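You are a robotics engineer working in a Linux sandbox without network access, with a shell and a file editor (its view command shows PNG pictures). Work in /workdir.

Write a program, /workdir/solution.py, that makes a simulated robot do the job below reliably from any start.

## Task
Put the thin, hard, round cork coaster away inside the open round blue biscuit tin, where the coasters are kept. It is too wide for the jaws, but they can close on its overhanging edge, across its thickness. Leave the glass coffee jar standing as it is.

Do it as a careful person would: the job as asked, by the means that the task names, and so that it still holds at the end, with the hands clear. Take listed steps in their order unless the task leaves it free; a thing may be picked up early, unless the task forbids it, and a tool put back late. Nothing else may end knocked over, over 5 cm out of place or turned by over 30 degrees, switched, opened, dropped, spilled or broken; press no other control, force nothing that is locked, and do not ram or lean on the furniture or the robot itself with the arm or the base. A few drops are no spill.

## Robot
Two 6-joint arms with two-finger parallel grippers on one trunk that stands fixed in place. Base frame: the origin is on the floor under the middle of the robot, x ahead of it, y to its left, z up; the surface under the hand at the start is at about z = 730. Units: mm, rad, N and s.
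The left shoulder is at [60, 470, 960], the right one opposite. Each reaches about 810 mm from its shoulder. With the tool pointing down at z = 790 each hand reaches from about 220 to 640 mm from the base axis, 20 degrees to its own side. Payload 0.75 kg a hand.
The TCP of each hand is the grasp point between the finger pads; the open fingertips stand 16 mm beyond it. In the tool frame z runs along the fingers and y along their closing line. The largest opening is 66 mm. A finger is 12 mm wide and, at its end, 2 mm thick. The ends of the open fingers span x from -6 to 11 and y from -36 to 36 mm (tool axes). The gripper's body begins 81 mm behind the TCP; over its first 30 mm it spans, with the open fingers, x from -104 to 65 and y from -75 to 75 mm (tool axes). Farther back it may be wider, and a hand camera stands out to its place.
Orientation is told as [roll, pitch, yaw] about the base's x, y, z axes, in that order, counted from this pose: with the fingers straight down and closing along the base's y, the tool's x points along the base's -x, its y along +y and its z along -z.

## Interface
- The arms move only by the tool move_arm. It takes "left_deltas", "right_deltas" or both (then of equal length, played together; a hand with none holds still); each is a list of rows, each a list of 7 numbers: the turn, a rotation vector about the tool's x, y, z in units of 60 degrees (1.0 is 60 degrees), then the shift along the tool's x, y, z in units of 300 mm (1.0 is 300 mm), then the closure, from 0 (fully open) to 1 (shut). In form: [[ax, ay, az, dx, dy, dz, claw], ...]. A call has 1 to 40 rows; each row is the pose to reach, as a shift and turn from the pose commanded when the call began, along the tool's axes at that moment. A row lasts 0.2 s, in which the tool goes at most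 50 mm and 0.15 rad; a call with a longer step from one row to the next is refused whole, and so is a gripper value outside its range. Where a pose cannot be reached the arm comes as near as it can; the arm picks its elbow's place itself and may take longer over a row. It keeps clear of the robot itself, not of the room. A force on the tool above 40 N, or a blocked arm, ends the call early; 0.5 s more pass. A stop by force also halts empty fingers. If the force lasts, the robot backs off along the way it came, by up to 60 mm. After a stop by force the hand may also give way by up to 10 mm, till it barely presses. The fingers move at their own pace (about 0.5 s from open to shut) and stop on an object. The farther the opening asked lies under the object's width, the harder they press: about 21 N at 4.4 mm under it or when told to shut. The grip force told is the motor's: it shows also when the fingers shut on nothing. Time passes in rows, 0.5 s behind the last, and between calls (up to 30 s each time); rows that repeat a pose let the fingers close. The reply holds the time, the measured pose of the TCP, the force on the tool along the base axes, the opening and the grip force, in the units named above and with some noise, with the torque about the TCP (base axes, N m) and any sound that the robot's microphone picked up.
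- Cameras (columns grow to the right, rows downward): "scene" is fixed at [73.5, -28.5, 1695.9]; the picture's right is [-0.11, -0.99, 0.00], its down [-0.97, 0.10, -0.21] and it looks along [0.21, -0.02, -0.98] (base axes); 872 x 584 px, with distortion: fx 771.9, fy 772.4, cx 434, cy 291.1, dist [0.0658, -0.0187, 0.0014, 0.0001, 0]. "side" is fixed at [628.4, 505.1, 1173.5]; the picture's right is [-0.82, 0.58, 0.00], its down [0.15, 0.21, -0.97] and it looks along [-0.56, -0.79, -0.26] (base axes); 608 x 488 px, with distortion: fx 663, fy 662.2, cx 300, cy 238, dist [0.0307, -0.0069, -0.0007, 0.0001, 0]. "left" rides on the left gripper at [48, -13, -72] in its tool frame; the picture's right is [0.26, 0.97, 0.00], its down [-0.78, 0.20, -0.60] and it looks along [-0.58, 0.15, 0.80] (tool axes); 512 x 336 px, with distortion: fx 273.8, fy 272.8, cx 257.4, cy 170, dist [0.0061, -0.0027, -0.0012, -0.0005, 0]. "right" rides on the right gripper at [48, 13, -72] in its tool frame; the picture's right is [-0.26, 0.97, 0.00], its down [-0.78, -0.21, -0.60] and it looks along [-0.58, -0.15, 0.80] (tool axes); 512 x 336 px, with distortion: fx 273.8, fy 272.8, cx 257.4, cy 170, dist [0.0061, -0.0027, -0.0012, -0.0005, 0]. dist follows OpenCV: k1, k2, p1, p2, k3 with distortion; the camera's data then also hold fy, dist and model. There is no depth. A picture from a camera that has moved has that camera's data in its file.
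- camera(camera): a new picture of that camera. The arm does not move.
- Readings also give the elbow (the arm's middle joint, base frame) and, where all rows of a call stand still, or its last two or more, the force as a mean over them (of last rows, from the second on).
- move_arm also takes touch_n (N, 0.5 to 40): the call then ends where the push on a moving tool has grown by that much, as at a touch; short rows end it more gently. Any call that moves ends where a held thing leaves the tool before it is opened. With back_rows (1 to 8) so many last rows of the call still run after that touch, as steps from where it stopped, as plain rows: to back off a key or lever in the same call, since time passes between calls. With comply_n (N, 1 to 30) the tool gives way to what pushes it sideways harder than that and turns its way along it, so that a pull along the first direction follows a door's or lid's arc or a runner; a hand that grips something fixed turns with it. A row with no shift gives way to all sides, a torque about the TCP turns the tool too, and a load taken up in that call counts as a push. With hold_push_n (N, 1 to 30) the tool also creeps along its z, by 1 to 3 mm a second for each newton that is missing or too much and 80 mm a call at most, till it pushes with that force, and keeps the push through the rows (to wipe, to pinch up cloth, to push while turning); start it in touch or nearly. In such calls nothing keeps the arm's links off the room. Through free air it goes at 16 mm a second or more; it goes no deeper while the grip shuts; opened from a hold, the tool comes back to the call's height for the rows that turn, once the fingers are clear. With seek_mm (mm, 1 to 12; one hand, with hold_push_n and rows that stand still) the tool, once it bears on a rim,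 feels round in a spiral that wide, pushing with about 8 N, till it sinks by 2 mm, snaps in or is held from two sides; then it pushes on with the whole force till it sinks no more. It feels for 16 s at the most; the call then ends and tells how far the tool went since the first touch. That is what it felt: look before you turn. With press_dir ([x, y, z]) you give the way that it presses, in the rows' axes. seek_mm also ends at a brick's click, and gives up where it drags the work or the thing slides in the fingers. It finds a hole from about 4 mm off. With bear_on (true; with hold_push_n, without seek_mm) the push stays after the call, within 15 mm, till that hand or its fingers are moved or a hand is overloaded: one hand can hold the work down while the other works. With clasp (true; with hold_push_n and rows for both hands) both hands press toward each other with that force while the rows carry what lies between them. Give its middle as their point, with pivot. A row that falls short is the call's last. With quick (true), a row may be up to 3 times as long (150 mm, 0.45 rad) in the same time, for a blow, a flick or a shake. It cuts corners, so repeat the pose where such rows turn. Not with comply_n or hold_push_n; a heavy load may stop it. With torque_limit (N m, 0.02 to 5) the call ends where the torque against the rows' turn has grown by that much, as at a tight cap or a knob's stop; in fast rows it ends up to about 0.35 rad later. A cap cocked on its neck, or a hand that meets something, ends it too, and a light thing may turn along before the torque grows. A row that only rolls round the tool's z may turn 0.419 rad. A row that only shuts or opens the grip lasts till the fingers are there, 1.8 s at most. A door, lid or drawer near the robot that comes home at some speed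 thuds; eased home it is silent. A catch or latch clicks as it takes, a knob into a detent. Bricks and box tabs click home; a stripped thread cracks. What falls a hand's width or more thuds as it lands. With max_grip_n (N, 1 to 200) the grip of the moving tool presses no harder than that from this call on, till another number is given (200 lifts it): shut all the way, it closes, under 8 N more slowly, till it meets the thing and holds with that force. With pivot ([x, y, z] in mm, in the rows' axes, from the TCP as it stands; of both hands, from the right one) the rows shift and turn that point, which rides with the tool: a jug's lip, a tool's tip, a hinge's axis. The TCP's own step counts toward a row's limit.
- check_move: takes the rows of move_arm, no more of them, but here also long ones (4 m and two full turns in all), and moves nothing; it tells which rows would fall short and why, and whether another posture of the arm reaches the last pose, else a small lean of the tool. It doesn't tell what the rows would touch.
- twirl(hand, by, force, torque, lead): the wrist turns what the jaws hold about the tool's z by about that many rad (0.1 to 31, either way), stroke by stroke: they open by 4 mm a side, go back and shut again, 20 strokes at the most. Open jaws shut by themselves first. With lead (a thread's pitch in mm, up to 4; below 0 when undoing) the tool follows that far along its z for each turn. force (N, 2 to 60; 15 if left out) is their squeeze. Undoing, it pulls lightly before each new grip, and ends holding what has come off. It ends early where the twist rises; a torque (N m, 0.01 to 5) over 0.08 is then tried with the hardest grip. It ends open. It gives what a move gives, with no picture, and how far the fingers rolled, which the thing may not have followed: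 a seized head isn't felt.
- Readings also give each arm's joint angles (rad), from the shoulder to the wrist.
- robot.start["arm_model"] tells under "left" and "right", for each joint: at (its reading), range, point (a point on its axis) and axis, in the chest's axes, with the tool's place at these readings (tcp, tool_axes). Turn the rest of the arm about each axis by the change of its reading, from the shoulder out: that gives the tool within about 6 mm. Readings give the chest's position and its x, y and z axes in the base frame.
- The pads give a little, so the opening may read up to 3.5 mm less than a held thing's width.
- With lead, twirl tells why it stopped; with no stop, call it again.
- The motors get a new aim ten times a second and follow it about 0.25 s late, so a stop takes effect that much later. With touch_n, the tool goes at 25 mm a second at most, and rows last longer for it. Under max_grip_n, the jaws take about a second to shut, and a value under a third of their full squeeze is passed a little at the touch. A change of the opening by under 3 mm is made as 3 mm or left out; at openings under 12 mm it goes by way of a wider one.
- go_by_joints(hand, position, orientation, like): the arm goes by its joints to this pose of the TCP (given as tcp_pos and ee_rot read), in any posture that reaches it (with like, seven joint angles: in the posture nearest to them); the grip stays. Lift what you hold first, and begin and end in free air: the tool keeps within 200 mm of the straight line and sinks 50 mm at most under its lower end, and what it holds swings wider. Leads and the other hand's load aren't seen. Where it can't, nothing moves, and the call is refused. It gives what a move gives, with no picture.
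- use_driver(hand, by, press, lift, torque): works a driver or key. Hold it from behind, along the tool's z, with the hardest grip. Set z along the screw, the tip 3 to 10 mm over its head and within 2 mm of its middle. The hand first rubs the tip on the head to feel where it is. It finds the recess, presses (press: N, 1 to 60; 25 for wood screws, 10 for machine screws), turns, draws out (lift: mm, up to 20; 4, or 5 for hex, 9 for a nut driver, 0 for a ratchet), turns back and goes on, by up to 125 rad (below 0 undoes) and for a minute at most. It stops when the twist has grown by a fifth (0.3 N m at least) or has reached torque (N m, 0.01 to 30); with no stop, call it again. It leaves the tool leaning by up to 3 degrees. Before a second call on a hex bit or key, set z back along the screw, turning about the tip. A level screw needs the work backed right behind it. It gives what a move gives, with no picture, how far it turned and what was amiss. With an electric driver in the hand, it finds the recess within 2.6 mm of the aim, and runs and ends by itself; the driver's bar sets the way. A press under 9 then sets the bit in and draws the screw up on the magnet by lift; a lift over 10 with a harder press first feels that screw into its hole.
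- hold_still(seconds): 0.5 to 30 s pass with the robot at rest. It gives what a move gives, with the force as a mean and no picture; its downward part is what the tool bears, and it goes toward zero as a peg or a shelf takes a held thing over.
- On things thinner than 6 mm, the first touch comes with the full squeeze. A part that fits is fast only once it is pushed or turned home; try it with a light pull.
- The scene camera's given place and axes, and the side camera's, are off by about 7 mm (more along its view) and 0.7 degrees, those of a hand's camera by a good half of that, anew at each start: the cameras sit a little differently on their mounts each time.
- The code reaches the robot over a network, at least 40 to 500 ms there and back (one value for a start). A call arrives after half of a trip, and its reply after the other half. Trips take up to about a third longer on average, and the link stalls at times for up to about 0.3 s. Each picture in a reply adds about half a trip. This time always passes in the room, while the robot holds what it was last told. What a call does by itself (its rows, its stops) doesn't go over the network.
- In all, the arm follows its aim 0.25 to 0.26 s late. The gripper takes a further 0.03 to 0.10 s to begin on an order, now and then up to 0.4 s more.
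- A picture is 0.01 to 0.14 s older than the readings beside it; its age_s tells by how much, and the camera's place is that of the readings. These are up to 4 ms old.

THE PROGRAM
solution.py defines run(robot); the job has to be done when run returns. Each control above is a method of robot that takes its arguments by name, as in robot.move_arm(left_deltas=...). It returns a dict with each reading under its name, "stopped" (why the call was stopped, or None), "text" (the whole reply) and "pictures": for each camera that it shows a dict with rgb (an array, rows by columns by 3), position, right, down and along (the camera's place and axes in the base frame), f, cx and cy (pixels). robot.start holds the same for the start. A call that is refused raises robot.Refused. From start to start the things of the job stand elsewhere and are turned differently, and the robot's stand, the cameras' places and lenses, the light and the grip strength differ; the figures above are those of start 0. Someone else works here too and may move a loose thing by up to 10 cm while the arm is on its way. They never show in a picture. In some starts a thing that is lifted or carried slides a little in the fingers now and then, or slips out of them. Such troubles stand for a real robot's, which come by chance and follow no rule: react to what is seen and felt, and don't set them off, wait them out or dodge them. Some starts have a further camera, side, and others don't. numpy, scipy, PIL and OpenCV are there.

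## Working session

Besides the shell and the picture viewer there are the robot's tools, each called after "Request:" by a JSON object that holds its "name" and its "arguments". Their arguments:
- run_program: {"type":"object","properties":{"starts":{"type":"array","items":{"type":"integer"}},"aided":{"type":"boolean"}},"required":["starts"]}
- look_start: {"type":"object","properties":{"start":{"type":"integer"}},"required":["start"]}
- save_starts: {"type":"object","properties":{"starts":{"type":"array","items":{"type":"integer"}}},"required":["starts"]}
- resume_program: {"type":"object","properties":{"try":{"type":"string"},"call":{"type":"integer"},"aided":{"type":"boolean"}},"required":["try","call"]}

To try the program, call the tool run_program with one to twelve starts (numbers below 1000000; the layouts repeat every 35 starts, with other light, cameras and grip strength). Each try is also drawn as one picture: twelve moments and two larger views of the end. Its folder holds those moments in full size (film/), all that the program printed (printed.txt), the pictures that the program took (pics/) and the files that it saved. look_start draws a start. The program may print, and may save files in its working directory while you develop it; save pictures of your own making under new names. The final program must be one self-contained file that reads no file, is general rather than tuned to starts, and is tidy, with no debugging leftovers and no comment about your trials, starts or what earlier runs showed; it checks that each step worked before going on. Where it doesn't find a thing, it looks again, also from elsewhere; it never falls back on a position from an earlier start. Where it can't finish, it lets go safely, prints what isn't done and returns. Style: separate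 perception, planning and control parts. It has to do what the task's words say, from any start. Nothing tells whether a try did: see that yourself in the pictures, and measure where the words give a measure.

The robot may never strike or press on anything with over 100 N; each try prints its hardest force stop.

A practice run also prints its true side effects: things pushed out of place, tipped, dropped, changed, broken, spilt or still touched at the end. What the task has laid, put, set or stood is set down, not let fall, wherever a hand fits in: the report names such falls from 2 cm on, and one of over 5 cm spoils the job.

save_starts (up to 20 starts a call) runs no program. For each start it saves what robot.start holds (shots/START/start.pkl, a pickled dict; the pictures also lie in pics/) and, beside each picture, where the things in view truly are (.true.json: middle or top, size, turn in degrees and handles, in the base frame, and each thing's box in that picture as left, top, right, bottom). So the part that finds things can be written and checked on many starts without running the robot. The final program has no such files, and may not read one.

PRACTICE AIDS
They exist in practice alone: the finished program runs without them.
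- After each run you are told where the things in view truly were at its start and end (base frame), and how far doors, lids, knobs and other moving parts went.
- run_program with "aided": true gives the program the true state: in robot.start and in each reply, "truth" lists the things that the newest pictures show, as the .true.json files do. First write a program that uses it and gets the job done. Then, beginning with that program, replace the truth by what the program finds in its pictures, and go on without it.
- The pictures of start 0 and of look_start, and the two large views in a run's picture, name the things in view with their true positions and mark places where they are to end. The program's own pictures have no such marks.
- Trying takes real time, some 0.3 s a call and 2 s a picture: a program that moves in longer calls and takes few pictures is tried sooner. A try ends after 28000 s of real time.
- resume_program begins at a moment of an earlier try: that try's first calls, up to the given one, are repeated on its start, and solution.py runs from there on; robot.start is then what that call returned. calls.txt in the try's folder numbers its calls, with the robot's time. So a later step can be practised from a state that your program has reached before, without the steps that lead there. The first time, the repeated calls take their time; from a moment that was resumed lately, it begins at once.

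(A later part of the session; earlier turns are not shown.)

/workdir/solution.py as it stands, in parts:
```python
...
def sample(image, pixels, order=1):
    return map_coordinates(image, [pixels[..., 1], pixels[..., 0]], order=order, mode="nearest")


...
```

Request:
{"name": "run_program", "arguments": {"starts": [210,222,223,224,225,226,227,228,229,230,231,232]}}

```text
start 210: the program ran to its end; ended at 70 s after 56 calls; force stops 0; side effects: none; picture: runs/032_start210/film.png
truly, at the start (base frame, mm): coaster middle [350.0, 68.0, 899.0], turned -90.0 degrees; biscuit tin middle [291.0, -194.0, 772.0], turned -85.0 degrees; lid middle [350.0, 68.0, 883.0], turned -90.0 degrees; coffee jar middle [350.0, 68.0, 811.0], turned -90.0 degrees; kettle lid middle [690.0, -218.0, 924.0], turned to -0.0 degrees (shut 0.0, open 82.0); kettle switch middle [676.0, -308.0, 929.0], turned to -0.0 degrees (shut 0.0, open 14.0); cup middle [564.0, -29.0, 767.0], turned -86.0 degrees; saucer middle [563.0, -12.0, 741.0], turned -90.0 degrees
truly, at the end (base frame, mm): coaster middle [306.0, -178.0, 737.0], turned -99.0 degrees; biscuit tin middle [291.0, -194.0, 772.0], turned -85.0 degrees; lid middle [350.0, 68.0, 883.0], turned -90.0 degrees; car leaflet middle [559.0, -652.0, 729.0], its own corners [[696.0, -533.0, 729.0], [401.0, -562.0, 729.0], [422.0, -771.0, 729.0], [717.0, -742.0, 730.0]], 100% lying open; silver sachet middle [537.0, 248.0, 733.0]; coffee jar middle [350.0, 68.0, 811.0], turned -90.0 degrees; kettle switch middle [676.0, -308.0, 929.0], turned to -0.0 degrees (shut 0.0, open 14.0)
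truly, parts that move: kettle lid turns from 0 (shut) to 82 (open) degrees: -0 at the start, -0 to -0 on the way, -0 at the end; kettle switch turns from 0 (shut) to 14 (open) degrees: -0 at the start, -0 to -0 on the way, -0 at the end
The coaster is in the tin.

start 222: the program ran to its end; ended at 88 s after 57 calls; force stops 0; side effects: none; picture: runs/032_start222/film.png
truly, at the start (base frame, mm): coaster middle [223.0, 130.0, 899.0], turned -90.0 degrees; biscuit tin middle [274.0, -254.0, 772.0], turned -34.0 degrees; lid middle [223.0, 130.0, 883.0], turned -90.0 degrees; coffee jar middle [223.0, 130.0, 811.0], turned -90.0 degrees; kettle switch middle [549.0, -246.0, 929.0], turned to -0.0 degrees (shut 0.0, open 14.0); cup middle [437.0, 33.0, 767.0], turned -86.0 degrees; saucer middle [436.0, 50.0, 741.0], turned -90.0 degrees; kettle lid middle [563.0, -155.0, 924.0], turned to -0.0 degrees (shut 0.0, open 82.0); car leaflet middle [559.0, -702.0, 729.0], its own corners [[696.0, -583.0, 729.0], [401.0, -612.0, 729.0], [422.0, -821.0, 729.0], [717.0, -792.0, 730.0]], 100% lying open; electric kettle middle [558.0, -190.0, 831.0], turned -99.0 degrees; silver sachet middle [537.0, 198.0, 733.0]
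truly, at the end (base frame, mm): coaster middle [291.0, -232.0, 737.0], turned -123.0 degrees; biscuit tin middle [274.0, -254.0, 772.0], turned -34.0 degrees; lid middle [223.0, 130.0, 883.0], turned -90.0 degrees; coffee jar middle [223.0, 130.0, 811.0], turned -90.0 degrees; kettle switch middle [549.0, -246.0, 929.0], turned to -0.0 degrees (shut 0.0, open 14.0); car leaflet middle [559.0, -702.0, 729.0], its own corners [[696.0, -583.0, 729.0], [401.0, -612.0, 729.0], [422.0, -821.0, 729.0], [717.0, -792.0, 730.0]], 100% lying open
truly, parts that move: kettle switch turns from 0 (shut) to 14 (open) degrees: -0 at the start, -0 to -0 on the way, -0 at the end; kettle lid turns from 0 (shut) to 82 (open) degrees: -0 at the start, -0 to -0 on the way, -0 at the end
The coaster is in the tin.

start 223: the program ran to its end; ended at 94 s after 56 calls; force stops 0; side effects: none; picture: runs/032_start223/film.png
truly, at the start (base frame, mm): coaster middle [350.0, 34.0, 899.0], turned -90.0 degrees; biscuit tin middle [390.0, -255.0, 772.0], turned 85.0 degrees; lid middle [350.0, 34.0, 883.0], turned -90.0 degrees; coffee jar middle [350.0, 34.0, 811.0], turned -90.0 degrees; cup middle [564.0, -63.0, 767.0], turned -86.0 degrees; saucer middle [563.0, -46.0, 741.0], turned -90.0 degrees; silver sachet middle [537.0, 198.0, 733.0]; kettle switch middle [676.0, -342.0, 929.0], turned to -0.0 degrees (shut 0.0, open 14.0); kettle lid middle [690.0, -252.0, 924.0], turned to -0.0 degrees (shut 0.0, open 82.0)
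truly, at the end (base frame, mm): coaster middle [412.0, -238.0, 737.0], turned -119.0 degrees; biscuit tin middle [390.0, -255.0, 772.0], turned 85.0 degrees; car leaflet middle [559.0, -702.0, 729.0], its own corners [[696.0, -583.0, 729.0], [401.0, -612.0, 729.0], [422.0, -821.0, 729.0], [717.0, -792.0, 730.0]], 100% lying open; kettle switch middle [676.0, -342.0, 929.0], turned to -0.0 degrees (shut 0.0, open 14.0); lid middle [350.0, 34.0, 883.0], turned -90.0 degrees
truly, parts that move: kettle switch turns from 0 (shut) to 14 (open) degrees: -0 at the start, -0 to -0 on the way, -0 at the end; kettle lid turns from 0 (shut) to 82 (open) degrees: -0 at the start, -0 to -0 on the way, -0 at the end
The coaster is in the tin.

start 224: the program ran to its end; ended at 79 s after 57 calls; force stops 0; side effects: none; picture: runs/032_start224/film.png
truly, at the start (base frame, mm): coaster middle [264.0, 130.0, 899.0], turned -90.0 degrees; biscuit tin middle [343.0, -184.0, 772.0], turned -139.0 degrees; lid middle [264.0, 130.0, 883.0], turned -90.0 degrees; kettle switch middle [590.0, -246.0, 929.0], turned to -0.0 degrees (shut 0.0, open 14.0); kettle lid middle [604.0, -155.0, 924.0], turned to -0.0 degrees (shut 0.0, open 82.0); coffee jar middle [264.0, 130.0, 811.0], turned -90.0 degrees; electric kettle middle [599.0, -190.0, 831.0], turned -99.0 degrees; cup middle [478.0, 33.0, 767.0], turned -86.0 degrees; saucer middle [477.0, 50.0, 741.0], turned -90.0 degrees; silver sachet middle [537.0, 198.0, 733.0]; matt spoon middle [711.0, 48.0, 805.0], turned -35.0 degrees; matt fork middle [719.0, 46.0, 806.0], turned -51.0 degrees
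truly, at the end (base frame, mm): coaster middle [360.0, -159.0, 737.0], turned -122.0 degrees; biscuit tin middle [343.0, -184.0, 772.0], turned -139.0 degrees; lid middle [264.0, 130.0, 883.0], turned -90.0 degrees; coffee jar middle [264.0, 130.0, 811.0], turned -90.0 degrees; car leaflet middle [559.0, -702.0, 729.0], its own corners [[696.0, -583.0, 729.0], [401.0, -612.0, 729.0], [422.0, -821.0, 729.0], [717.0, -792.0, 730.0]], 100% lying open
truly, parts that move: kettle switch turns from 0 (shut) to 14 (open) degrees: -0 at the start, -0 to -0 on the way, -0 at the end; kettle lid turns from 0 (shut) to 82 (open) degrees: -0 at the start, -0 to -0 on the way, -0 at the end
The coaster is in the tin.

start 225: the program ran to its end; ended at 89 s after 56 calls; force stops 0; side effects: none; picture: runs/032_start225/film.png
truly, at the start (base frame, mm): coaster middle [350.0, 56.0, 899.0], turned -90.0 degrees; biscuit tin middle [388.0, -314.0, 772.0], turned -9.0 degrees; lid middle [350.0, 56.0, 883.0], turned -90.0 degrees; coffee jar middle [350.0, 56.0, 811.0], turned -90.0 degrees; kettle switch middle [676.0, -320.0, 929.0], turned to -0.0 degrees (shut 0.0, open 14.0); kettle lid middle [690.0, -229.0, 924.0], turned to -0.0 degrees (shut 0.0, open 82.0); cup middle [564.0, -41.0, 767.0], turned -86.0 degrees; saucer middle [563.0, -24.0, 741.0], turned -90.0 degrees; electric kettle middle [685.0, -264.0, 831.0], turned -99.0 degrees; silver sachet middle [537.0, 198.0, 733.0]
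truly, at the end (base frame, mm): coaster middle [405.0, -302.0, 737.0], turned -122.0 degrees; biscuit tin middle [388.0, -314.0, 772.0], turned -9.0 degrees; lid middle [350.0, 56.0, 883.0], turned -90.0 degrees; car leaflet middle [559.0, -702.0, 729.0], its own corners [[696.0, -583.0, 729.0], [401.0, -612.0, 729.0], [422.0, -821.0, 729.0], [717.0, -792.0, 730.0]], 100% lying open; kettle switch middle [676.0, -320.0, 929.0], turned to -0.0 degrees (shut 0.0, open 14.0)
truly, parts that move: kettle switch turns from 0 (shut) to 14 (open) degrees: -0 at the start, -0 to -0 on the way, -0 at the end; kettle lid turns from 0 (shut) to 82 (open) degrees: -0 at the start, -0 to -0 on the way, -0 at the end
The coaster is in the tin.

start 226: the program ran to its end; ended at 73 s after 56 calls; force stops 0; side effects: none; picture: runs/032_start226/film.png
truly, at the start (base frame, mm): coaster middle [350.0, 11.0, 899.0], turned -90.0 degrees; biscuit tin middle [378.0, -338.0, 772.0], turned 54.0 degrees; lid middle [350.0, 11.0, 883.0], turned -90.0 degrees; coffee jar middle [350.0, 11.0, 811.0], turned -90.0 degrees; kettle switch middle [676.0, -365.0, 929.0], turned to -0.0 degrees (shut 0.0, open 14.0); kettle lid middle [690.0, -275.0, 924.0], turned to -0.0 degrees (shut 0.0, open 82.0); cup middle [564.0, -86.0, 767.0], turned -86.0 degrees; electric kettle middle [685.0, -309.0, 831.0], turned -99.0 degrees; saucer middle [563.0, -69.0, 741.0], turned -90.0 degrees
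truly, at the end (base frame, mm): coaster middle [402.0, -326.0, 737.0], turned -129.0 degrees; biscuit tin middle [378.0, -338.0, 772.0], turned 54.0 degrees; kettle switch middle [676.0, -365.0, 929.0], turned to -0.0 degrees (shut 0.0, open 14.0); car leaflet middle [559.0, -702.0, 729.0], its own corners [[696.0, -583.0, 729.0], [401.0, -612.0, 729.0], [422.0, -821.0, 729.0], [717.0, -792.0, 730.0]], 100% lying open
truly, parts that move: kettle switch turns from 0 (shut) to 14 (open) degrees: -0 at the start, -0 to -0 on the way, -0 at the end; kettle lid turns from 0 (shut) to 82 (open) degrees: -0 at the start, -0 to -0 on the way, -0 at the end
The coaster is in the tin.

start 227: the program ran to its end; ended at 79 s after 57 calls; force stops 0; side effects: none; picture: runs/032_start227/film.png
truly, at the start (base frame, mm): coaster middle [282.0, 130.0, 899.0], turned -90.0 degrees; biscuit tin middle [292.0, -277.0, 772.0], turned 84.0 degrees; lid middle [282.0, 130.0, 883.0], turned -90.0 degrees; coffee jar middle [282.0, 130.0, 811.0], turned -90.0 degrees; cup middle [496.0, 33.0, 767.0], turned -86.0 degrees; kettle switch middle [608.0, -246.0, 929.0], turned to -0.0 degrees (shut 0.0, open 14.0); saucer middle [495.0, 50.0, 741.0], turned -90.0 degrees; kettle lid middle [622.0, -155.0, 924.0], turned to -0.0 degrees (shut 0.0, open 82.0); silver sachet middle [587.0, 198.0, 733.0]; electric kettle middle [617.0, -190.0, 831.0], turned -99.0 degrees; matt spoon middle [730.0, 48.0, 805.0], turned -35.0 degrees; wooden cutlery holder middle [721.0, 60.0, 776.0], turned -91.0 degrees; matt spoon middle [733.0, 55.0, 802.0], turned -41.0 degrees; matt fork middle [738.0, 46.0, 806.0], turned -51.0 degrees
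truly, at the end (base frame, mm): coaster middle [313.0, -265.0, 737.0], turned -119.0 degrees; biscuit tin middle [292.0, -277.0, 772.0], turned 84.0 degrees; lid middle [282.0, 130.0, 883.0], turned -90.0 degrees; coffee jar middle [282.0, 130.0, 811.0], turned -90.0 degrees; kettle switch middle [608.0, -246.0, 929.0], turned to -0.0 degrees (shut 0.0, open 14.0)
truly, parts that move: kettle switch turns from 0 (shut) to 14 (open) degrees: -0 at the start, -0 to -0 on the way, -0 at the end; kettle lid turns from 0 (shut) to 82 (open) degrees: -0 at the start, -0 to -0 on the way, -0 at the end
The coaster is in the tin.

start 228: the program ran to its end; ended at 70 s after 57 calls; force stops 0; side effects: none; picture: runs/032_start228/film.png
truly, at the start (base frame, mm): coaster middle [400.0, -36.0, 899.0], turned -90.0 degrees; biscuit tin middle [364.0, -215.0, 772.0], turned 17.0 degrees; lid middle [400.0, -36.0, 883.0], turned -90.0 degrees; coffee jar middle [400.0, -36.0, 811.0], turned -90.0 degrees; kettle lid middle [740.0, -321.0, 924.0], turned to -0.0 degrees (shut 0.0, open 82.0)
truly, at the end (base frame, mm): coaster middle [382.0, -198.0, 737.0], turned -109.0 degrees; biscuit tin middle [364.0, -215.0, 772.0], turned 17.0 degrees; car leaflet middle [609.0, -702.0, 729.0], its own corners [[746.0, -583.0, 729.0], [451.0, -612.0, 729.0], [472.0, -821.0, 729.0], [767.0, -792.0, 730.0]], 100% lying open
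truly, parts that move: kettle lid turns from 0 (shut) to 82 (open) degrees: -0 at the start, -0 to -0 on the way, -0 at the end
The coaster is in the tin.

start 229: the program ran to its end; ended at 88 s after 56 calls; force stops 0; side effects: none; picture: runs/032_start229/film.png
truly, at the start (base frame, mm): coaster middle [350.0, 34.0, 899.0], turned -90.0 degrees; biscuit tin middle [273.0, -168.0, 772.0], turned 62.0 degrees; lid middle [350.0, 34.0, 883.0], turned -90.0 degrees; coffee jar middle [350.0, 34.0, 811.0], turned -90.0 degrees; kettle switch middle [676.0, -342.0, 929.0], turned to -0.0 degrees (shut 0.0, open 14.0); kettle lid middle [690.0, -251.0, 924.0], turned to -0.0 degrees (shut 0.0, open 82.0); car leaflet middle [559.0, -702.0, 729.0], its own corners [[696.0, -583.0, 729.0], [401.0, -612.0, 729.0], [422.0, -821.0, 729.0], [717.0, -792.0, 730.0]], 100% lying open; cup middle [564.0, -63.0, 767.0], turned -86.0 degrees; silver sachet middle [537.0, 198.0, 733.0]; electric kettle middle [685.0, -286.0, 831.0], turned -98.0 degrees; saucer middle [563.0, -46.0, 741.0], turned -90.0 degrees
truly, at the end (base frame, mm): coaster middle [281.0, -154.0, 737.0], turned -99.0 degrees; biscuit tin middle [273.0, -168.0, 772.0], turned 62.0 degrees; car leaflet middle [559.0, -702.0, 729.0], its own corners [[696.0, -583.0, 729.0], [401.0, -612.0, 729.0], [422.0, -821.0, 729.0], [717.0, -792.0, 730.0]], 100% lying open; kettle switch middle [676.0, -342.0, 929.0], turned to -0.0 degrees (shut 0.0, open 14.0); lid middle [350.0, 34.0, 883.0], turned -90.0 degrees
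truly, parts that move: kettle switch turns from 0 (shut) to 14 (open) degrees: -0 at the start, -0 to -0 on the way, -0 at the end; kettle lid turns from 0 (shut) to 82 (open) degrees: -0 at the start, -0 to -0 on the way, -0 at the end
The coaster is in the tin.

start 230: the program ran to its end; ended at 85 s after 57 calls; force stops 0; side effects: none; picture: runs/032_start230/film.png
truly, at the start (base frame, mm): coaster middle [350.0, 22.0, 899.0], turned -90.0 degrees; biscuit tin middle [337.0, -237.0, 772.0], turned 143.0 degrees; lid middle [350.0, 22.0, 883.0], turned -90.0 degrees; coffee jar middle [350.0, 22.0, 811.0], turned -90.0 degrees; cup middle [564.0, -75.0, 767.0], turned -86.0 degrees; saucer middle [563.0, -58.0, 741.0], turned -90.0 degrees; kettle lid middle [690.0, -264.0, 924.0], turned to -0.0 degrees (shut 0.0, open 82.0); kettle switch middle [676.0, -354.0, 929.0], turned to -0.0 degrees (shut 0.0, open 14.0); silver sachet middle [537.0, 248.0, 733.0]
truly, at the end (base frame, mm): coaster middle [358.0, -219.0, 737.0], turned -112.0 degrees; biscuit tin middle [337.0, -237.0, 772.0], turned 143.0 degrees; car leaflet middle [559.0, -652.0, 729.0], its own corners [[696.0, -533.0, 729.0], [401.0, -562.0, 729.0], [422.0, -771.0, 729.0], [717.0, -742.0, 730.0]], 100% lying open; silver sachet middle [537.0, 248.0, 733.0]; lid middle [350.0, 22.0, 883.0], turned -90.0 degrees
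truly, parts that move: kettle lid turns from 0 (shut) to 82 (open) degrees: -0 at the start, -0 to -0 on the way, -0 at the end; kettle switch turns from 0 (shut) to 14 (open) degrees: -0 at the start, -0 to -0 on the way, -0 at the end
The coaster is in the tin.

start 231: the program ran to its end; ended at 82 s after 57 calls; force stops 0; side effects: none; picture: runs/032_start231/film.png
truly, at the start (base frame, mm): coaster middle [400.0, 38.0, 899.0], turned -90.0 degrees; biscuit tin middle [345.0, -243.0, 772.0], turned -78.0 degrees; lid middle [400.0, 38.0, 883.0], turned -90.0 degrees; coffee jar middle [400.0, 38.0, 811.0], turned -90.0 degrees; kettle switch middle [726.0, -338.0, 929.0], turned to -0.0 degrees (shut 0.0, open 14.0); kettle lid middle [740.0, -248.0, 924.0], turned to -0.0 degrees (shut 0.0, open 82.0)
truly, at the end (base frame, mm): coaster middle [362.0, -227.0, 737.0], turned -115.0 degrees; biscuit tin middle [345.0, -243.0, 772.0], turned -78.0 degrees; lid middle [400.0, 38.0, 883.0], turned -90.0 degrees; car leaflet middle [609.0, -702.0, 729.0], its own corners [[746.0, -583.0, 729.0], [451.0, -612.0, 729.0], [472.0, -821.0, 729.0], [767.0, -792.0, 730.0]], 100% lying open
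truly, parts that move: kettle switch turns from 0 (shut) to 14 (open) degrees: -0 at the start, -0 to -0 on the way, -0 at the end; kettle lid turns from 0 (shut) to 82 (open) degrees: -0 at the start, -0 to -0 on the way, -0 at the end
The coaster is in the tin.

start 232: the program ran to its end; ended at 77 s after 57 calls; force stops 0; side effects: none; picture: runs/032_start232/film.png
truly, at the start (base frame, mm): coaster middle [316.0, 80.0, 899.0], turned -90.0 degrees; biscuit tin middle [377.0, -240.0, 772.0], turned 38.0 degrees; lid middle [316.0, 80.0, 883.0], turned -90.0 degrees; coffee jar middle [316.0, 80.0, 811.0], turned -90.0 degrees; kettle switch middle [642.0, -296.0, 929.0], turned to -0.0 degrees (shut 0.0, open 14.0); kettle lid middle [656.0, -205.0, 924.0], turned to -0.0 degrees (shut 0.0, open 82.0); cup middle [530.0, -17.0, 767.0], turned -86.0 degrees; electric kettle middle [651.0, -240.0, 831.0], turned -99.0 degrees; saucer middle [529.0, 0.0, 741.0], turned -90.0 degrees; silver sachet middle [537.0, 148.0, 733.0]
truly, at the end (base frame, mm): coaster middle [400.0, -230.0, 737.0], turned -117.0 degrees; biscuit tin middle [377.0, -240.0, 772.0], turned 38.0 degrees; lid middle [316.0, 80.0, 883.0], turned -90.0 degrees; kettle switch middle [642.0, -296.0, 929.0], turned to -0.0 degrees (shut 0.0, open 14.0); coffee jar middle [316.0, 80.0, 811.0], turned -90.0 degrees; car leaflet middle [559.0, -752.0, 729.0], its own corners [[696.0, -633.0, 729.0], [401.0, -662.0, 729.0], [422.0, -871.0, 729.0], [717.0, -842.0, 730.0]], 100% lying open
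truly, parts that move: kettle switch turns from 0 (shut) to 14 (open) degrees: -0 at the start, -0 to -0 on the way, -0 at the end; kettle lid turns from 0 (shut) to 82 (open) degrees: -0 at the start, -0 to -0 on the way, -0 at the end
The coaster is in the tin.
```

Request:
{"name": "run_program", "arguments": {"starts": [233,234,235,236,237,238,239,240,241,242,243,244]}}

```text
start 233: the program ran to its end; ended at 71 s after 56 calls; force stops 0; side effects: none; picture: runs/033_start233/film.png
truly, at the start (base frame, mm): coaster middle [400.0, -45.0, 899.0], turned -90.0 degrees; biscuit tin middle [345.0, -380.0, 772.0], turned 88.0 degrees; kettle switch middle [726.0, -421.0, 929.0], turned to -0.0 degrees (shut 0.0, open 14.0); kettle lid middle [740.0, -330.0, 924.0], turned to -0.0 degrees (shut 0.0, open 82.0); lid middle [400.0, -45.0, 883.0], turned -90.0 degrees
truly, at the end (base frame, mm): coaster middle [369.0, -375.0, 737.0], turned -129.0 degrees; biscuit tin middle [345.0, -380.0, 772.0], turned 88.0 degrees; kettle switch middle [726.0, -421.0, 929.0], turned to -0.0 degrees (shut 0.0, open 14.0)
truly, parts that move: kettle switch turns from 0 (shut) to 14 (open) degrees: -0 at the start, -0 to -0 on the way, -0 at the end; kettle lid turns from 0 (shut) to 82 (open) degrees: -0 at the start, -0 to -0 on the way, -0 at the end
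The coaster is in the tin.

start 234: the program ran to its end; ended at 82 s after 57 calls; force stops 0; side effects: none; picture: runs/033_start234/film.png
truly, at the start (base frame, mm): coaster middle [400.0, -24.0, 899.0], turned -90.0 degrees; biscuit tin middle [339.0, -246.0, 772.0], turned -12.0 degrees; lid middle [400.0, -24.0, 883.0], turned -90.0 degrees; coffee jar middle [400.0, -24.0, 811.0], turned -90.0 degrees; silver sachet middle [587.0, 148.0, 733.0]; cup middle [614.0, -121.0, 767.0], turned -86.0 degrees
truly, at the end (base frame, mm): coaster middle [359.0, -227.0, 737.0], turned -107.0 degrees; biscuit tin middle [339.0, -246.0, 772.0], turned -12.0 degrees
truly, parts that move: kettle switch turns from 0 (shut) to 14 (open) degrees: -0 at the start, -0 to -0 on the way, -0 at the end; kettle lid turns from 0 (shut) to 82 (open) degrees: -0 at the start, -0 to -0 on the way, -0 at the end
The coaster is in the tin.

start 235: the program ran to its end; ended at 71 s after 56 calls; force stops 0; side effects: none; picture: runs/033_start235/film.png
truly, at the start (base frame, mm): coaster middle [350.0, -55.0, 899.0], turned -90.0 degrees; biscuit tin middle [428.0, -399.0, 772.0], turned 150.0 degrees; kettle switch middle [676.0, -431.0, 929.0], turned to -0.0 degrees (shut 0.0, open 14.0); kettle lid middle [690.0, -341.0, 924.0], turned to -0.0 degrees (shut 0.0, open 82.0); lid middle [350.0, -55.0, 883.0], turned -90.0 degrees
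truly, at the end (base frame, mm): coaster middle [454.0, -396.0, 737.0], turned -142.0 degrees; biscuit tin middle [428.0, -399.0, 772.0], turned 150.0 degrees; kettle switch middle [676.0, -431.0, 929.0], turned to -0.0 degrees (shut 0.0, open 14.0); kettle lid middle [690.0, -341.0, 924.0], turned to -0.0 degrees (shut 0.0, open 82.0); car leaflet middle [559.0, -752.0, 729.0], its own corners [[696.0, -633.0, 729.0], [401.0, -662.0, 729.0], [421.0, -871.0, 729.0], [717.0, -842.0, 730.0]], 100% lying open
truly, parts that move: kettle switch turns from 0 (shut) to 14 (open) degrees: -0 at the start, -0 to -0 on the way, -0 at the end; kettle lid turns from 0 (shut) to 82 (open) degrees: -0 at the start, -0 to -0 on the way, -0 at the end
The coaster is in the tin.

start 236: the program ran to its end; ended at 74 s after 56 calls; force stops 0; side effects: none; picture: runs/033_start236/film.png
truly, at the start (base frame, mm): coaster middle [350.0, 78.0, 899.0], turned -90.0 degrees; biscuit tin middle [428.0, -314.0, 772.0], turned 127.0 degrees; lid middle [350.0, 78.0, 883.0], turned -90.0 degrees; coffee jar middle [350.0, 78.0, 811.0], turned -90.0 degrees; kettle switch middle [676.0, -298.0, 929.0], turned to -0.0 degrees (shut 0.0, open 14.0); kettle lid middle [690.0, -207.0, 924.0], turned to -0.0 degrees (shut 0.0, open 82.0); cup middle [564.0, -19.0, 767.0], turned -86.0 degrees; saucer middle [563.0, -2.0, 741.0], turned -90.0 degrees; electric kettle middle [685.0, -242.0, 831.0], turned -99.0 degrees; silver sachet middle [537.0, 248.0, 733.0]
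truly, at the end (base frame, mm): coaster middle [450.0, -308.0, 737.0], turned -133.0 degrees; biscuit tin middle [428.0, -314.0, 772.0], turned 127.0 degrees; lid middle [350.0, 78.0, 883.0], turned -90.0 degrees; car leaflet middle [559.0, -652.0, 729.0], its own corners [[696.0, -533.0, 729.0], [401.0, -562.0, 729.0], [422.0, -771.0, 729.0], [717.0, -742.0, 730.0]], 100% lying open; coffee jar middle [350.0, 78.0, 811.0], turned -90.0 degrees; silver sachet middle [537.0, 248.0, 733.0]; kettle switch middle [676.0, -298.0, 929.0], turned to -0.0 degrees (shut 0.0, open 14.0)
truly, parts that move: kettle switch turns from 0 (shut) to 14 (open) degrees: -0 at the start, -0 to -0 on the way, -0 at the end; kettle lid turns from 0 (shut) to 82 (open) degrees: -0 at the start, -0 to -0 on the way, -0 at the end
The coaster is in the tin.

start 237: the program ran to its end; ended at 73 s after 56 calls; force stops 0; side effects: none; picture: runs/033_start237/film.png
truly, at the start (base frame, mm): coaster middle [350.0, -67.0, 899.0], turned -90.0 degrees; biscuit tin middle [306.0, -371.0, 772.0], turned -144.0 degrees; lid middle [350.0, -67.0, 883.0], turned -90.0 degrees; coffee jar middle [350.0, -67.0, 811.0], turned -90.0 degrees; cup middle [564.0, -164.0, 767.0], turned -86.0 degrees; silver sachet middle [537.0, 148.0, 733.0]; saucer middle [563.0, -147.0, 741.0], turned -90.0 degrees; kettle switch middle [676.0, -443.0, 929.0], turned to -0.0 degrees (shut 0.0, open 14.0); kettle lid middle [690.0, -352.0, 924.0], turned to -0.0 degrees (shut 0.0, open 82.0)
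truly, at the end (base frame, mm): coaster middle [327.0, -356.0, 737.0], turned -128.0 degrees; biscuit tin middle [306.0, -371.0, 772.0], turned -144.0 degrees; car leaflet middle [559.0, -752.0, 729.0], its own corners [[696.0, -633.0, 729.0], [401.0, -662.0, 729.0], [422.0, -871.0, 729.0], [717.0, -842.0, 730.0]], 100% lying open
truly, parts that move: kettle switch turns from 0 (shut) to 14 (open) degrees: -0 at the start, -0 to -0 on the way, -0 at the end; kettle lid turns from 0 (shut) to 82 (open) degrees: -0 at the start, -0 to -0 on the way, -0 at the end
The coaster is in the tin.

start 238: the program ran to its end; ended at 82 s after 57 calls; force stops 0; side effects: none; picture: runs/033_start238/film.png
truly, at the start (base frame, mm): coaster middle [243.0, 130.0, 899.0], turned -90.0 degrees; biscuit tin middle [333.0, -147.0, 772.0], turned -93.0 degrees; lid middle [243.0, 130.0, 883.0], turned -90.0 degrees; coffee jar middle [243.0, 130.0, 811.0], turned -90.0 degrees; kettle switch middle [569.0, -246.0, 929.0], turned to -0.0 degrees (shut 0.0, open 14.0); kettle lid middle [583.0, -155.0, 924.0], turned to -0.0 degrees (shut 0.0, open 82.0); cup middle [457.0, 33.0, 767.0], turned -86.0 degrees; saucer middle [456.0, 50.0, 741.0], turned -90.0 degrees; silver sachet middle [537.0, 198.0, 733.0]; electric kettle middle [578.0, -190.0, 831.0], turned -99.0 degrees
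truly, at the end (base frame, mm): coaster middle [348.0, -126.0, 737.0], turned -120.0 degrees; biscuit tin middle [333.0, -147.0, 772.0], turned -93.0 degrees; lid middle [243.0, 130.0, 883.0], turned -90.0 degrees; coffee jar middle [243.0, 130.0, 811.0], turned -90.0 degrees; kettle switch middle [569.0, -246.0, 929.0], turned to -0.0 degrees (shut 0.0, open 14.0); car leaflet middle [559.0, -702.0, 729.0], its own corners [[696.0, -583.0, 729.0], [401.0, -612.0, 729.0], [422.0, -821.0, 729.0], [717.0, -792.0, 730.0]], 100% lying open
truly, parts that move: kettle switch turns from 0 (shut) to 14 (open) degrees: -0 at the start, -0 to -0 on the way, -0 at the end; kettle lid turns from 0 (shut) to 82 (open) degrees: -0 at the start, -0 to -0 on the way, -0 at the end
The coaster is in the tin.

start 239: the program ran to its end; ended at 87 s after 57 calls; force stops 0; side effects: none; picture: runs/033_start239/film.png
truly, at the start (base frame, mm): coaster middle [350.0, 14.0, 899.0], turned -90.0 degrees; biscuit tin middle [339.0, -317.0, 772.0], turned -109.0 degrees; lid middle [350.0, 14.0, 883.0], turned -90.0 degrees; coffee jar middle [350.0, 14.0, 811.0], turned -90.0 degrees; kettle switch middle [676.0, -362.0, 929.0], turned to -0.0 degrees (shut 0.0, open 14.0); cup middle [564.0, -83.0, 767.0], turned -86.0 degrees; kettle lid middle [690.0, -272.0, 924.0], turned to -0.0 degrees (shut 0.0, open 82.0); saucer middle [563.0, -66.0, 741.0], turned -90.0 degrees; silver sachet middle [537.0, 198.0, 733.0]
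truly, at the end (base frame, mm): coaster middle [366.0, -304.0, 737.0], turned -131.0 degrees; biscuit tin middle [339.0, -317.0, 772.0], turned -109.0 degrees; kettle switch middle [676.0, -362.0, 929.0], turned to -0.0 degrees (shut 0.0, open 14.0); car leaflet middle [559.0, -702.0, 729.0], its own corners [[696.0, -583.0, 729.0], [401.0, -612.0, 729.0], [422.0, -821.0, 729.0], [717.0, -792.0, 730.0]], 100% lying open
truly, parts that move: kettle switch turns from 0 (shut) to 14 (open) degrees: -0 at the start, -0 to -0 on the way, -0 at the end; kettle lid turns from 0 (shut) to 82 (open) degrees: -0 at the start, -0 to -0 on the way, -0 at the end
The coaster is in the tin.

start 240: the program ran to its end; ended at 90 s after 57 calls; force stops 0; side effects: none; picture: runs/033_start240/film.png
truly, at the start (base frame, mm): coaster middle [278.0, 80.0, 899.0], turned -90.0 degrees; biscuit tin middle [311.0, -255.0, 772.0], turned 61.0 degrees; lid middle [278.0, 80.0, 883.0], turned -90.0 degrees; coffee jar middle [278.0, 80.0, 811.0], turned -90.0 degrees; kettle switch middle [604.0, -296.0, 929.0], turned to -0.0 degrees (shut 0.0, open 14.0); cup middle [492.0, -17.0, 767.0], turned -86.0 degrees; kettle lid middle [618.0, -205.0, 924.0], turned to -0.0 degrees (shut 0.0, open 82.0); saucer middle [491.0, 0.0, 741.0], turned -90.0 degrees; silver sachet middle [537.0, 148.0, 733.0]
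truly, at the end (base frame, mm): coaster middle [330.0, -241.0, 737.0], turned -122.0 degrees; biscuit tin middle [311.0, -255.0, 772.0], turned 61.0 degrees; lid middle [278.0, 80.0, 883.0], turned -90.0 degrees; coffee jar middle [278.0, 80.0, 811.0], turned -90.0 degrees; car leaflet middle [559.0, -752.0, 729.0], its own corners [[696.0, -633.0, 729.0], [401.0, -662.0, 729.0], [421.0, -871.0, 729.0], [717.0, -842.0, 730.0]], 100% lying open
truly, parts that move: kettle switch turns from 0 (shut) to 14 (open) degrees: -0 at the start, -0 to -0 on the way, -0 at the end; kettle lid turns from 0 (shut) to 82 (open) degrees: -0 at the start, -0 to -0 on the way, -0 at the end
The coaster is in the tin.

start 241: the program ran to its end; ended at 80 s after 57 calls; force stops 0; side effects: none; picture: runs/033_start241/film.png
truly, at the start (base frame, mm): coaster middle [350.0, 80.0, 899.0], turned -90.0 degrees; biscuit tin middle [282.0, -241.0, 772.0], turned 63.0 degrees; lid middle [350.0, 80.0, 883.0], turned -90.0 degrees; coffee jar middle [350.0, 80.0, 811.0], turned -90.0 degrees; kettle switch middle [676.0, -296.0, 929.0], turned to -0.0 degrees (shut 0.0, open 14.0); kettle lid middle [690.0, -205.0, 924.0], turned to -0.0 degrees (shut 0.0, open 82.0); cup middle [564.0, -17.0, 767.0], turned -86.0 degrees; electric kettle middle [685.0, -240.0, 831.0], turned -98.0 degrees; saucer middle [563.0, 0.0, 741.0], turned -90.0 degrees; silver sachet middle [537.0, 248.0, 733.0]
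truly, at the end (base frame, mm): coaster middle [299.0, -226.0, 737.0], turned -109.0 degrees; biscuit tin middle [282.0, -240.0, 772.0], turned 63.0 degrees; lid middle [350.0, 80.0, 883.0], turned -90.0 degrees; car leaflet middle [559.0, -652.0, 729.0], its own corners [[696.0, -533.0, 729.0], [401.0, -562.0, 729.0], [422.0, -771.0, 729.0], [717.0, -742.0, 730.0]], 100% lying open; coffee jar middle [350.0, 80.0, 811.0], turned -90.0 degrees; silver sachet middle [537.0, 248.0, 733.0]
truly, parts that move: kettle switch turns from 0 (shut) to 14 (open) degrees: -0 at the start, -0 to -0 on the way, -0 at the end; kettle lid turns from 0 (shut) to 82 (open) degrees: -0 at the start, -0 to -0 on the way, -0 at the end
The coaster is in the tin.

start 242: the program ran to its end; ended at 75 s after 56 calls; force stops 0; side effects: none; picture: runs/033_start242/film.png
truly, at the start (base frame, mm): coaster middle [350.0, 40.0, 899.0], turned -90.0 degrees; biscuit tin middle [429.0, -359.0, 772.0], turned 105.0 degrees; lid middle [350.0, 40.0, 883.0], turned -90.0 degrees; coffee jar middle [350.0, 40.0, 811.0], turned -90.0 degrees; cup middle [564.0, -57.0, 767.0], turned -86.0 degrees; saucer middle [563.0, -40.0, 741.0], turned -90.0 degrees; kettle switch middle [676.0, -336.0, 929.0], turned to -0.0 degrees (shut 0.0, open 14.0); kettle lid middle [690.0, -246.0, 924.0], turned to -0.0 degrees (shut 0.0, open 82.0); silver sachet middle [537.0, 198.0, 733.0]
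truly, at the end (base frame, mm): coaster middle [450.0, -352.0, 737.0], turned -136.0 degrees; biscuit tin middle [429.0, -359.0, 772.0], turned 105.0 degrees; car leaflet middle [559.0, -702.0, 729.0], its own corners [[696.0, -583.0, 729.0], [401.0, -612.0, 729.0], [422.0, -821.0, 729.0], [717.0, -792.0, 730.0]], 100% lying open; lid middle [350.0, 40.0, 883.0], turned -90.0 degrees; kettle switch middle [676.0, -336.0, 929.0], turned to -0.0 degrees (shut 0.0, open 14.0)
truly, parts that move: kettle switch turns from 0 (shut) to 14 (open) degrees: -0 at the start, -0 to -0 on the way, -0 at the end; kettle lid turns from 0 (shut) to 82 (open) degrees: -0 at the start, -0 to -0 on the way, -0 at the end
The coaster is in the tin.

start 243: the program ran to its end; ended at 83 s after 58 calls; force stops 0; side effects: none; picture: runs/033_start243/film.png
truly, at the start (base frame, mm): coaster middle [257.0, 180.0, 899.0], turned -90.0 degrees; biscuit tin middle [294.0, -145.0, 772.0], turned -48.0 degrees; lid middle [257.0, 180.0, 883.0], turned -90.0 degrees; coffee jar middle [257.0, 180.0, 811.0], turned -90.0 degrees; kettle switch middle [583.0, -196.0, 929.0], turned to -0.0 degrees (shut 0.0, open 14.0); kettle lid middle [597.0, -105.0, 924.0], turned to -0.0 degrees (shut 0.0, open 82.0); cup middle [471.0, 83.0, 767.0], turned -86.0 degrees; electric kettle middle [592.0, -140.0, 831.0], turned -99.0 degrees; saucer middle [470.0, 100.0, 741.0], turned -90.0 degrees; silver sachet middle [587.0, 248.0, 733.0]
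truly, at the end (base frame, mm): coaster middle [309.0, -120.0, 737.0], turned -115.0 degrees; biscuit tin middle [294.0, -145.0, 772.0], turned -48.0 degrees; lid middle [257.0, 180.0, 883.0], turned -90.0 degrees; coffee jar middle [257.0, 180.0, 811.0], turned -90.0 degrees; car leaflet middle [609.0, -652.0, 729.0], its own corners [[746.0, -533.0, 729.0], [451.0, -562.0, 729.0], [472.0, -771.0, 729.0], [767.0, -742.0, 730.0]], 100% lying open
truly, parts that move: kettle switch turns from 0 (shut) to 14 (open) degrees: -0 at the start, -0 to -0 on the way, -0 at the end; kettle lid turns from 0 (shut) to 82 (open) degrees: -0 at the start, -0 to -0 on the way, -0 at the end
The coaster is in the tin.

start 244: the program ran to its end; ended at 73 s after 57 calls; force stops 0; side effects: coffee jar was pushed out of place; picture: runs/033_start244/film.png
truly, at the start (base frame, mm): coaster middle [201.0, 134.0, 910.0], turned -93.0 degrees; biscuit tin middle [301.0, -197.0, 772.0], turned 166.0 degrees; lid middle [205.0, 129.0, 894.0], turned -90.0 degrees; kettle switch middle [526.0, -246.0, 929.0], turned to -0.0 degrees (shut 0.0, open 14.0); kettle lid middle [540.0, -155.0, 924.0], turned to -0.0 degrees (shut 0.0, open 82.0); coffee jar middle [208.0, 130.0, 822.0], turned -90.0 degrees; cup middle [414.0, 33.0, 767.0], turned -86.0 degrees; electric kettle middle [535.0, -190.0, 831.0], turned -99.0 degrees; saucer middle [413.0, 50.0, 741.0], turned -90.0 degrees; silver sachet middle [537.0, 198.0, 733.0]; matt spoon middle [648.0, 48.0, 805.0], turned -35.0 degrees
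truly, at the end (base frame, mm): coaster middle [315.0, -175.0, 737.0], turned -122.0 degrees; biscuit tin middle [301.0, -197.0, 772.0], turned 166.0 degrees; lid middle [223.0, 130.0, 883.0], turned -90.0 degrees; kettle switch middle [526.0, -246.0, 929.0], turned to -0.0 degrees (shut 0.0, open 14.0); coffee jar middle [223.0, 130.0, 811.0], turned -90.0 degrees; car leaflet middle [559.0, -702.0, 729.0], its own corners [[696.0, -583.0, 729.0], [401.0, -612.0, 729.0], [422.0, -821.0, 729.0], [717.0, -792.0, 730.0]], 100% lying open
truly, parts that move: kettle switch turns from 0 (shut) to 14 (open) degrees: -0 at the start, -0 to -0 on the way, -0 at the end; kettle lid turns from 0 (shut) to 82 (open) degrees: -0 at the start, -0 to -0 on the way, -0 at the end
The coaster is in the tin.
```

View /workdir/runs/032_start227/film.png

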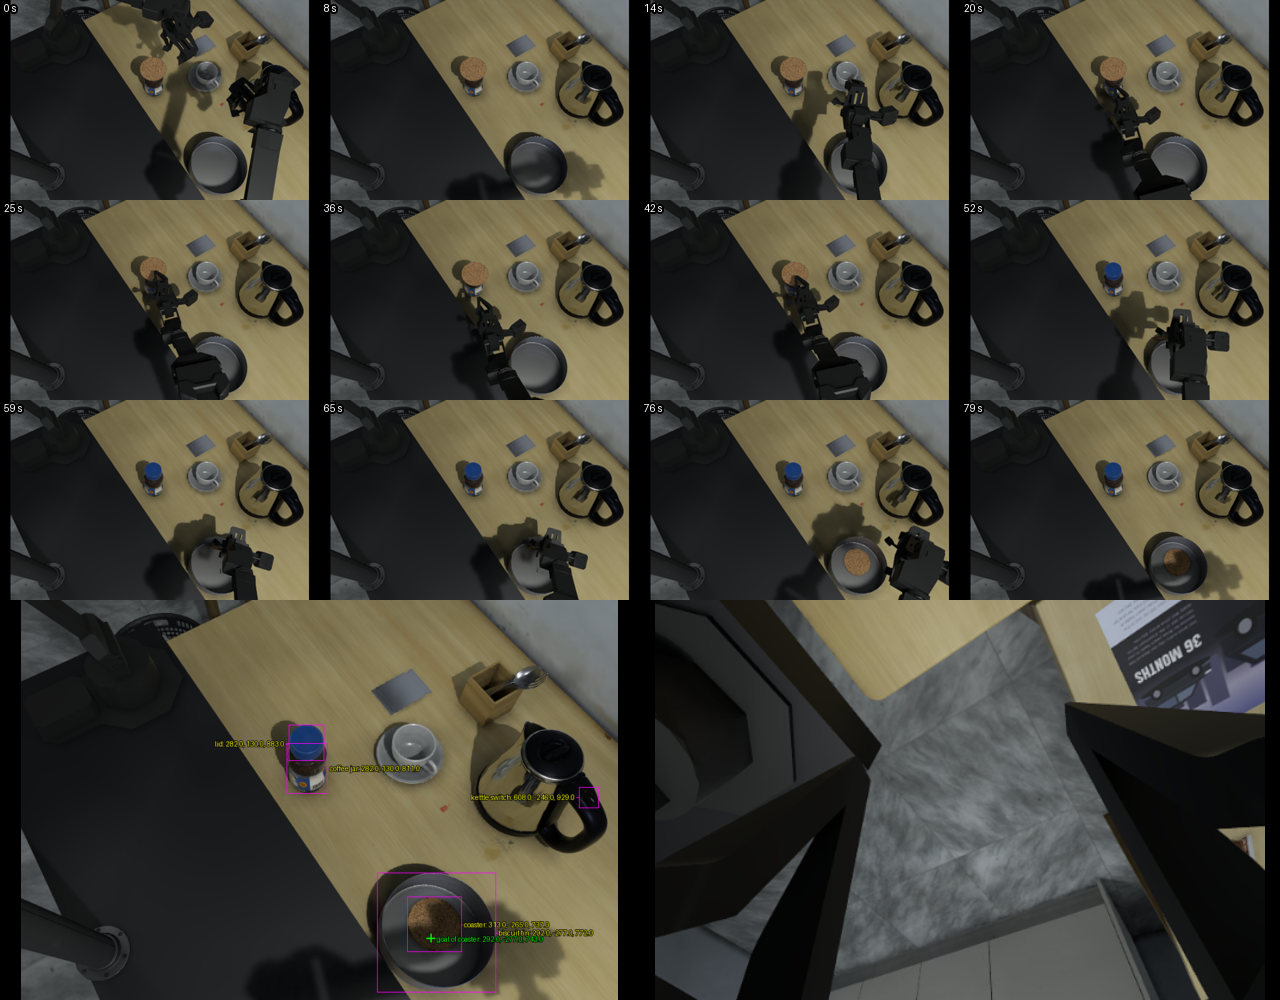

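```bash
cd /workdir && python -c "
import random; print(random.sample(range(1000,1000000),24))"; md5sum solution.py
```

```text
[343902, 700650, 346542, 999743, 390722, 938558, 646175, 557051, 218158, 589347, 577991, 428104, 359049, 735624, 686734, 978024, 866509, 570294, 394797, 119075, 251485, 542686, 959835, 337939]
c0affc41a13436e0a4c4f59945c6082b  solution.py
```

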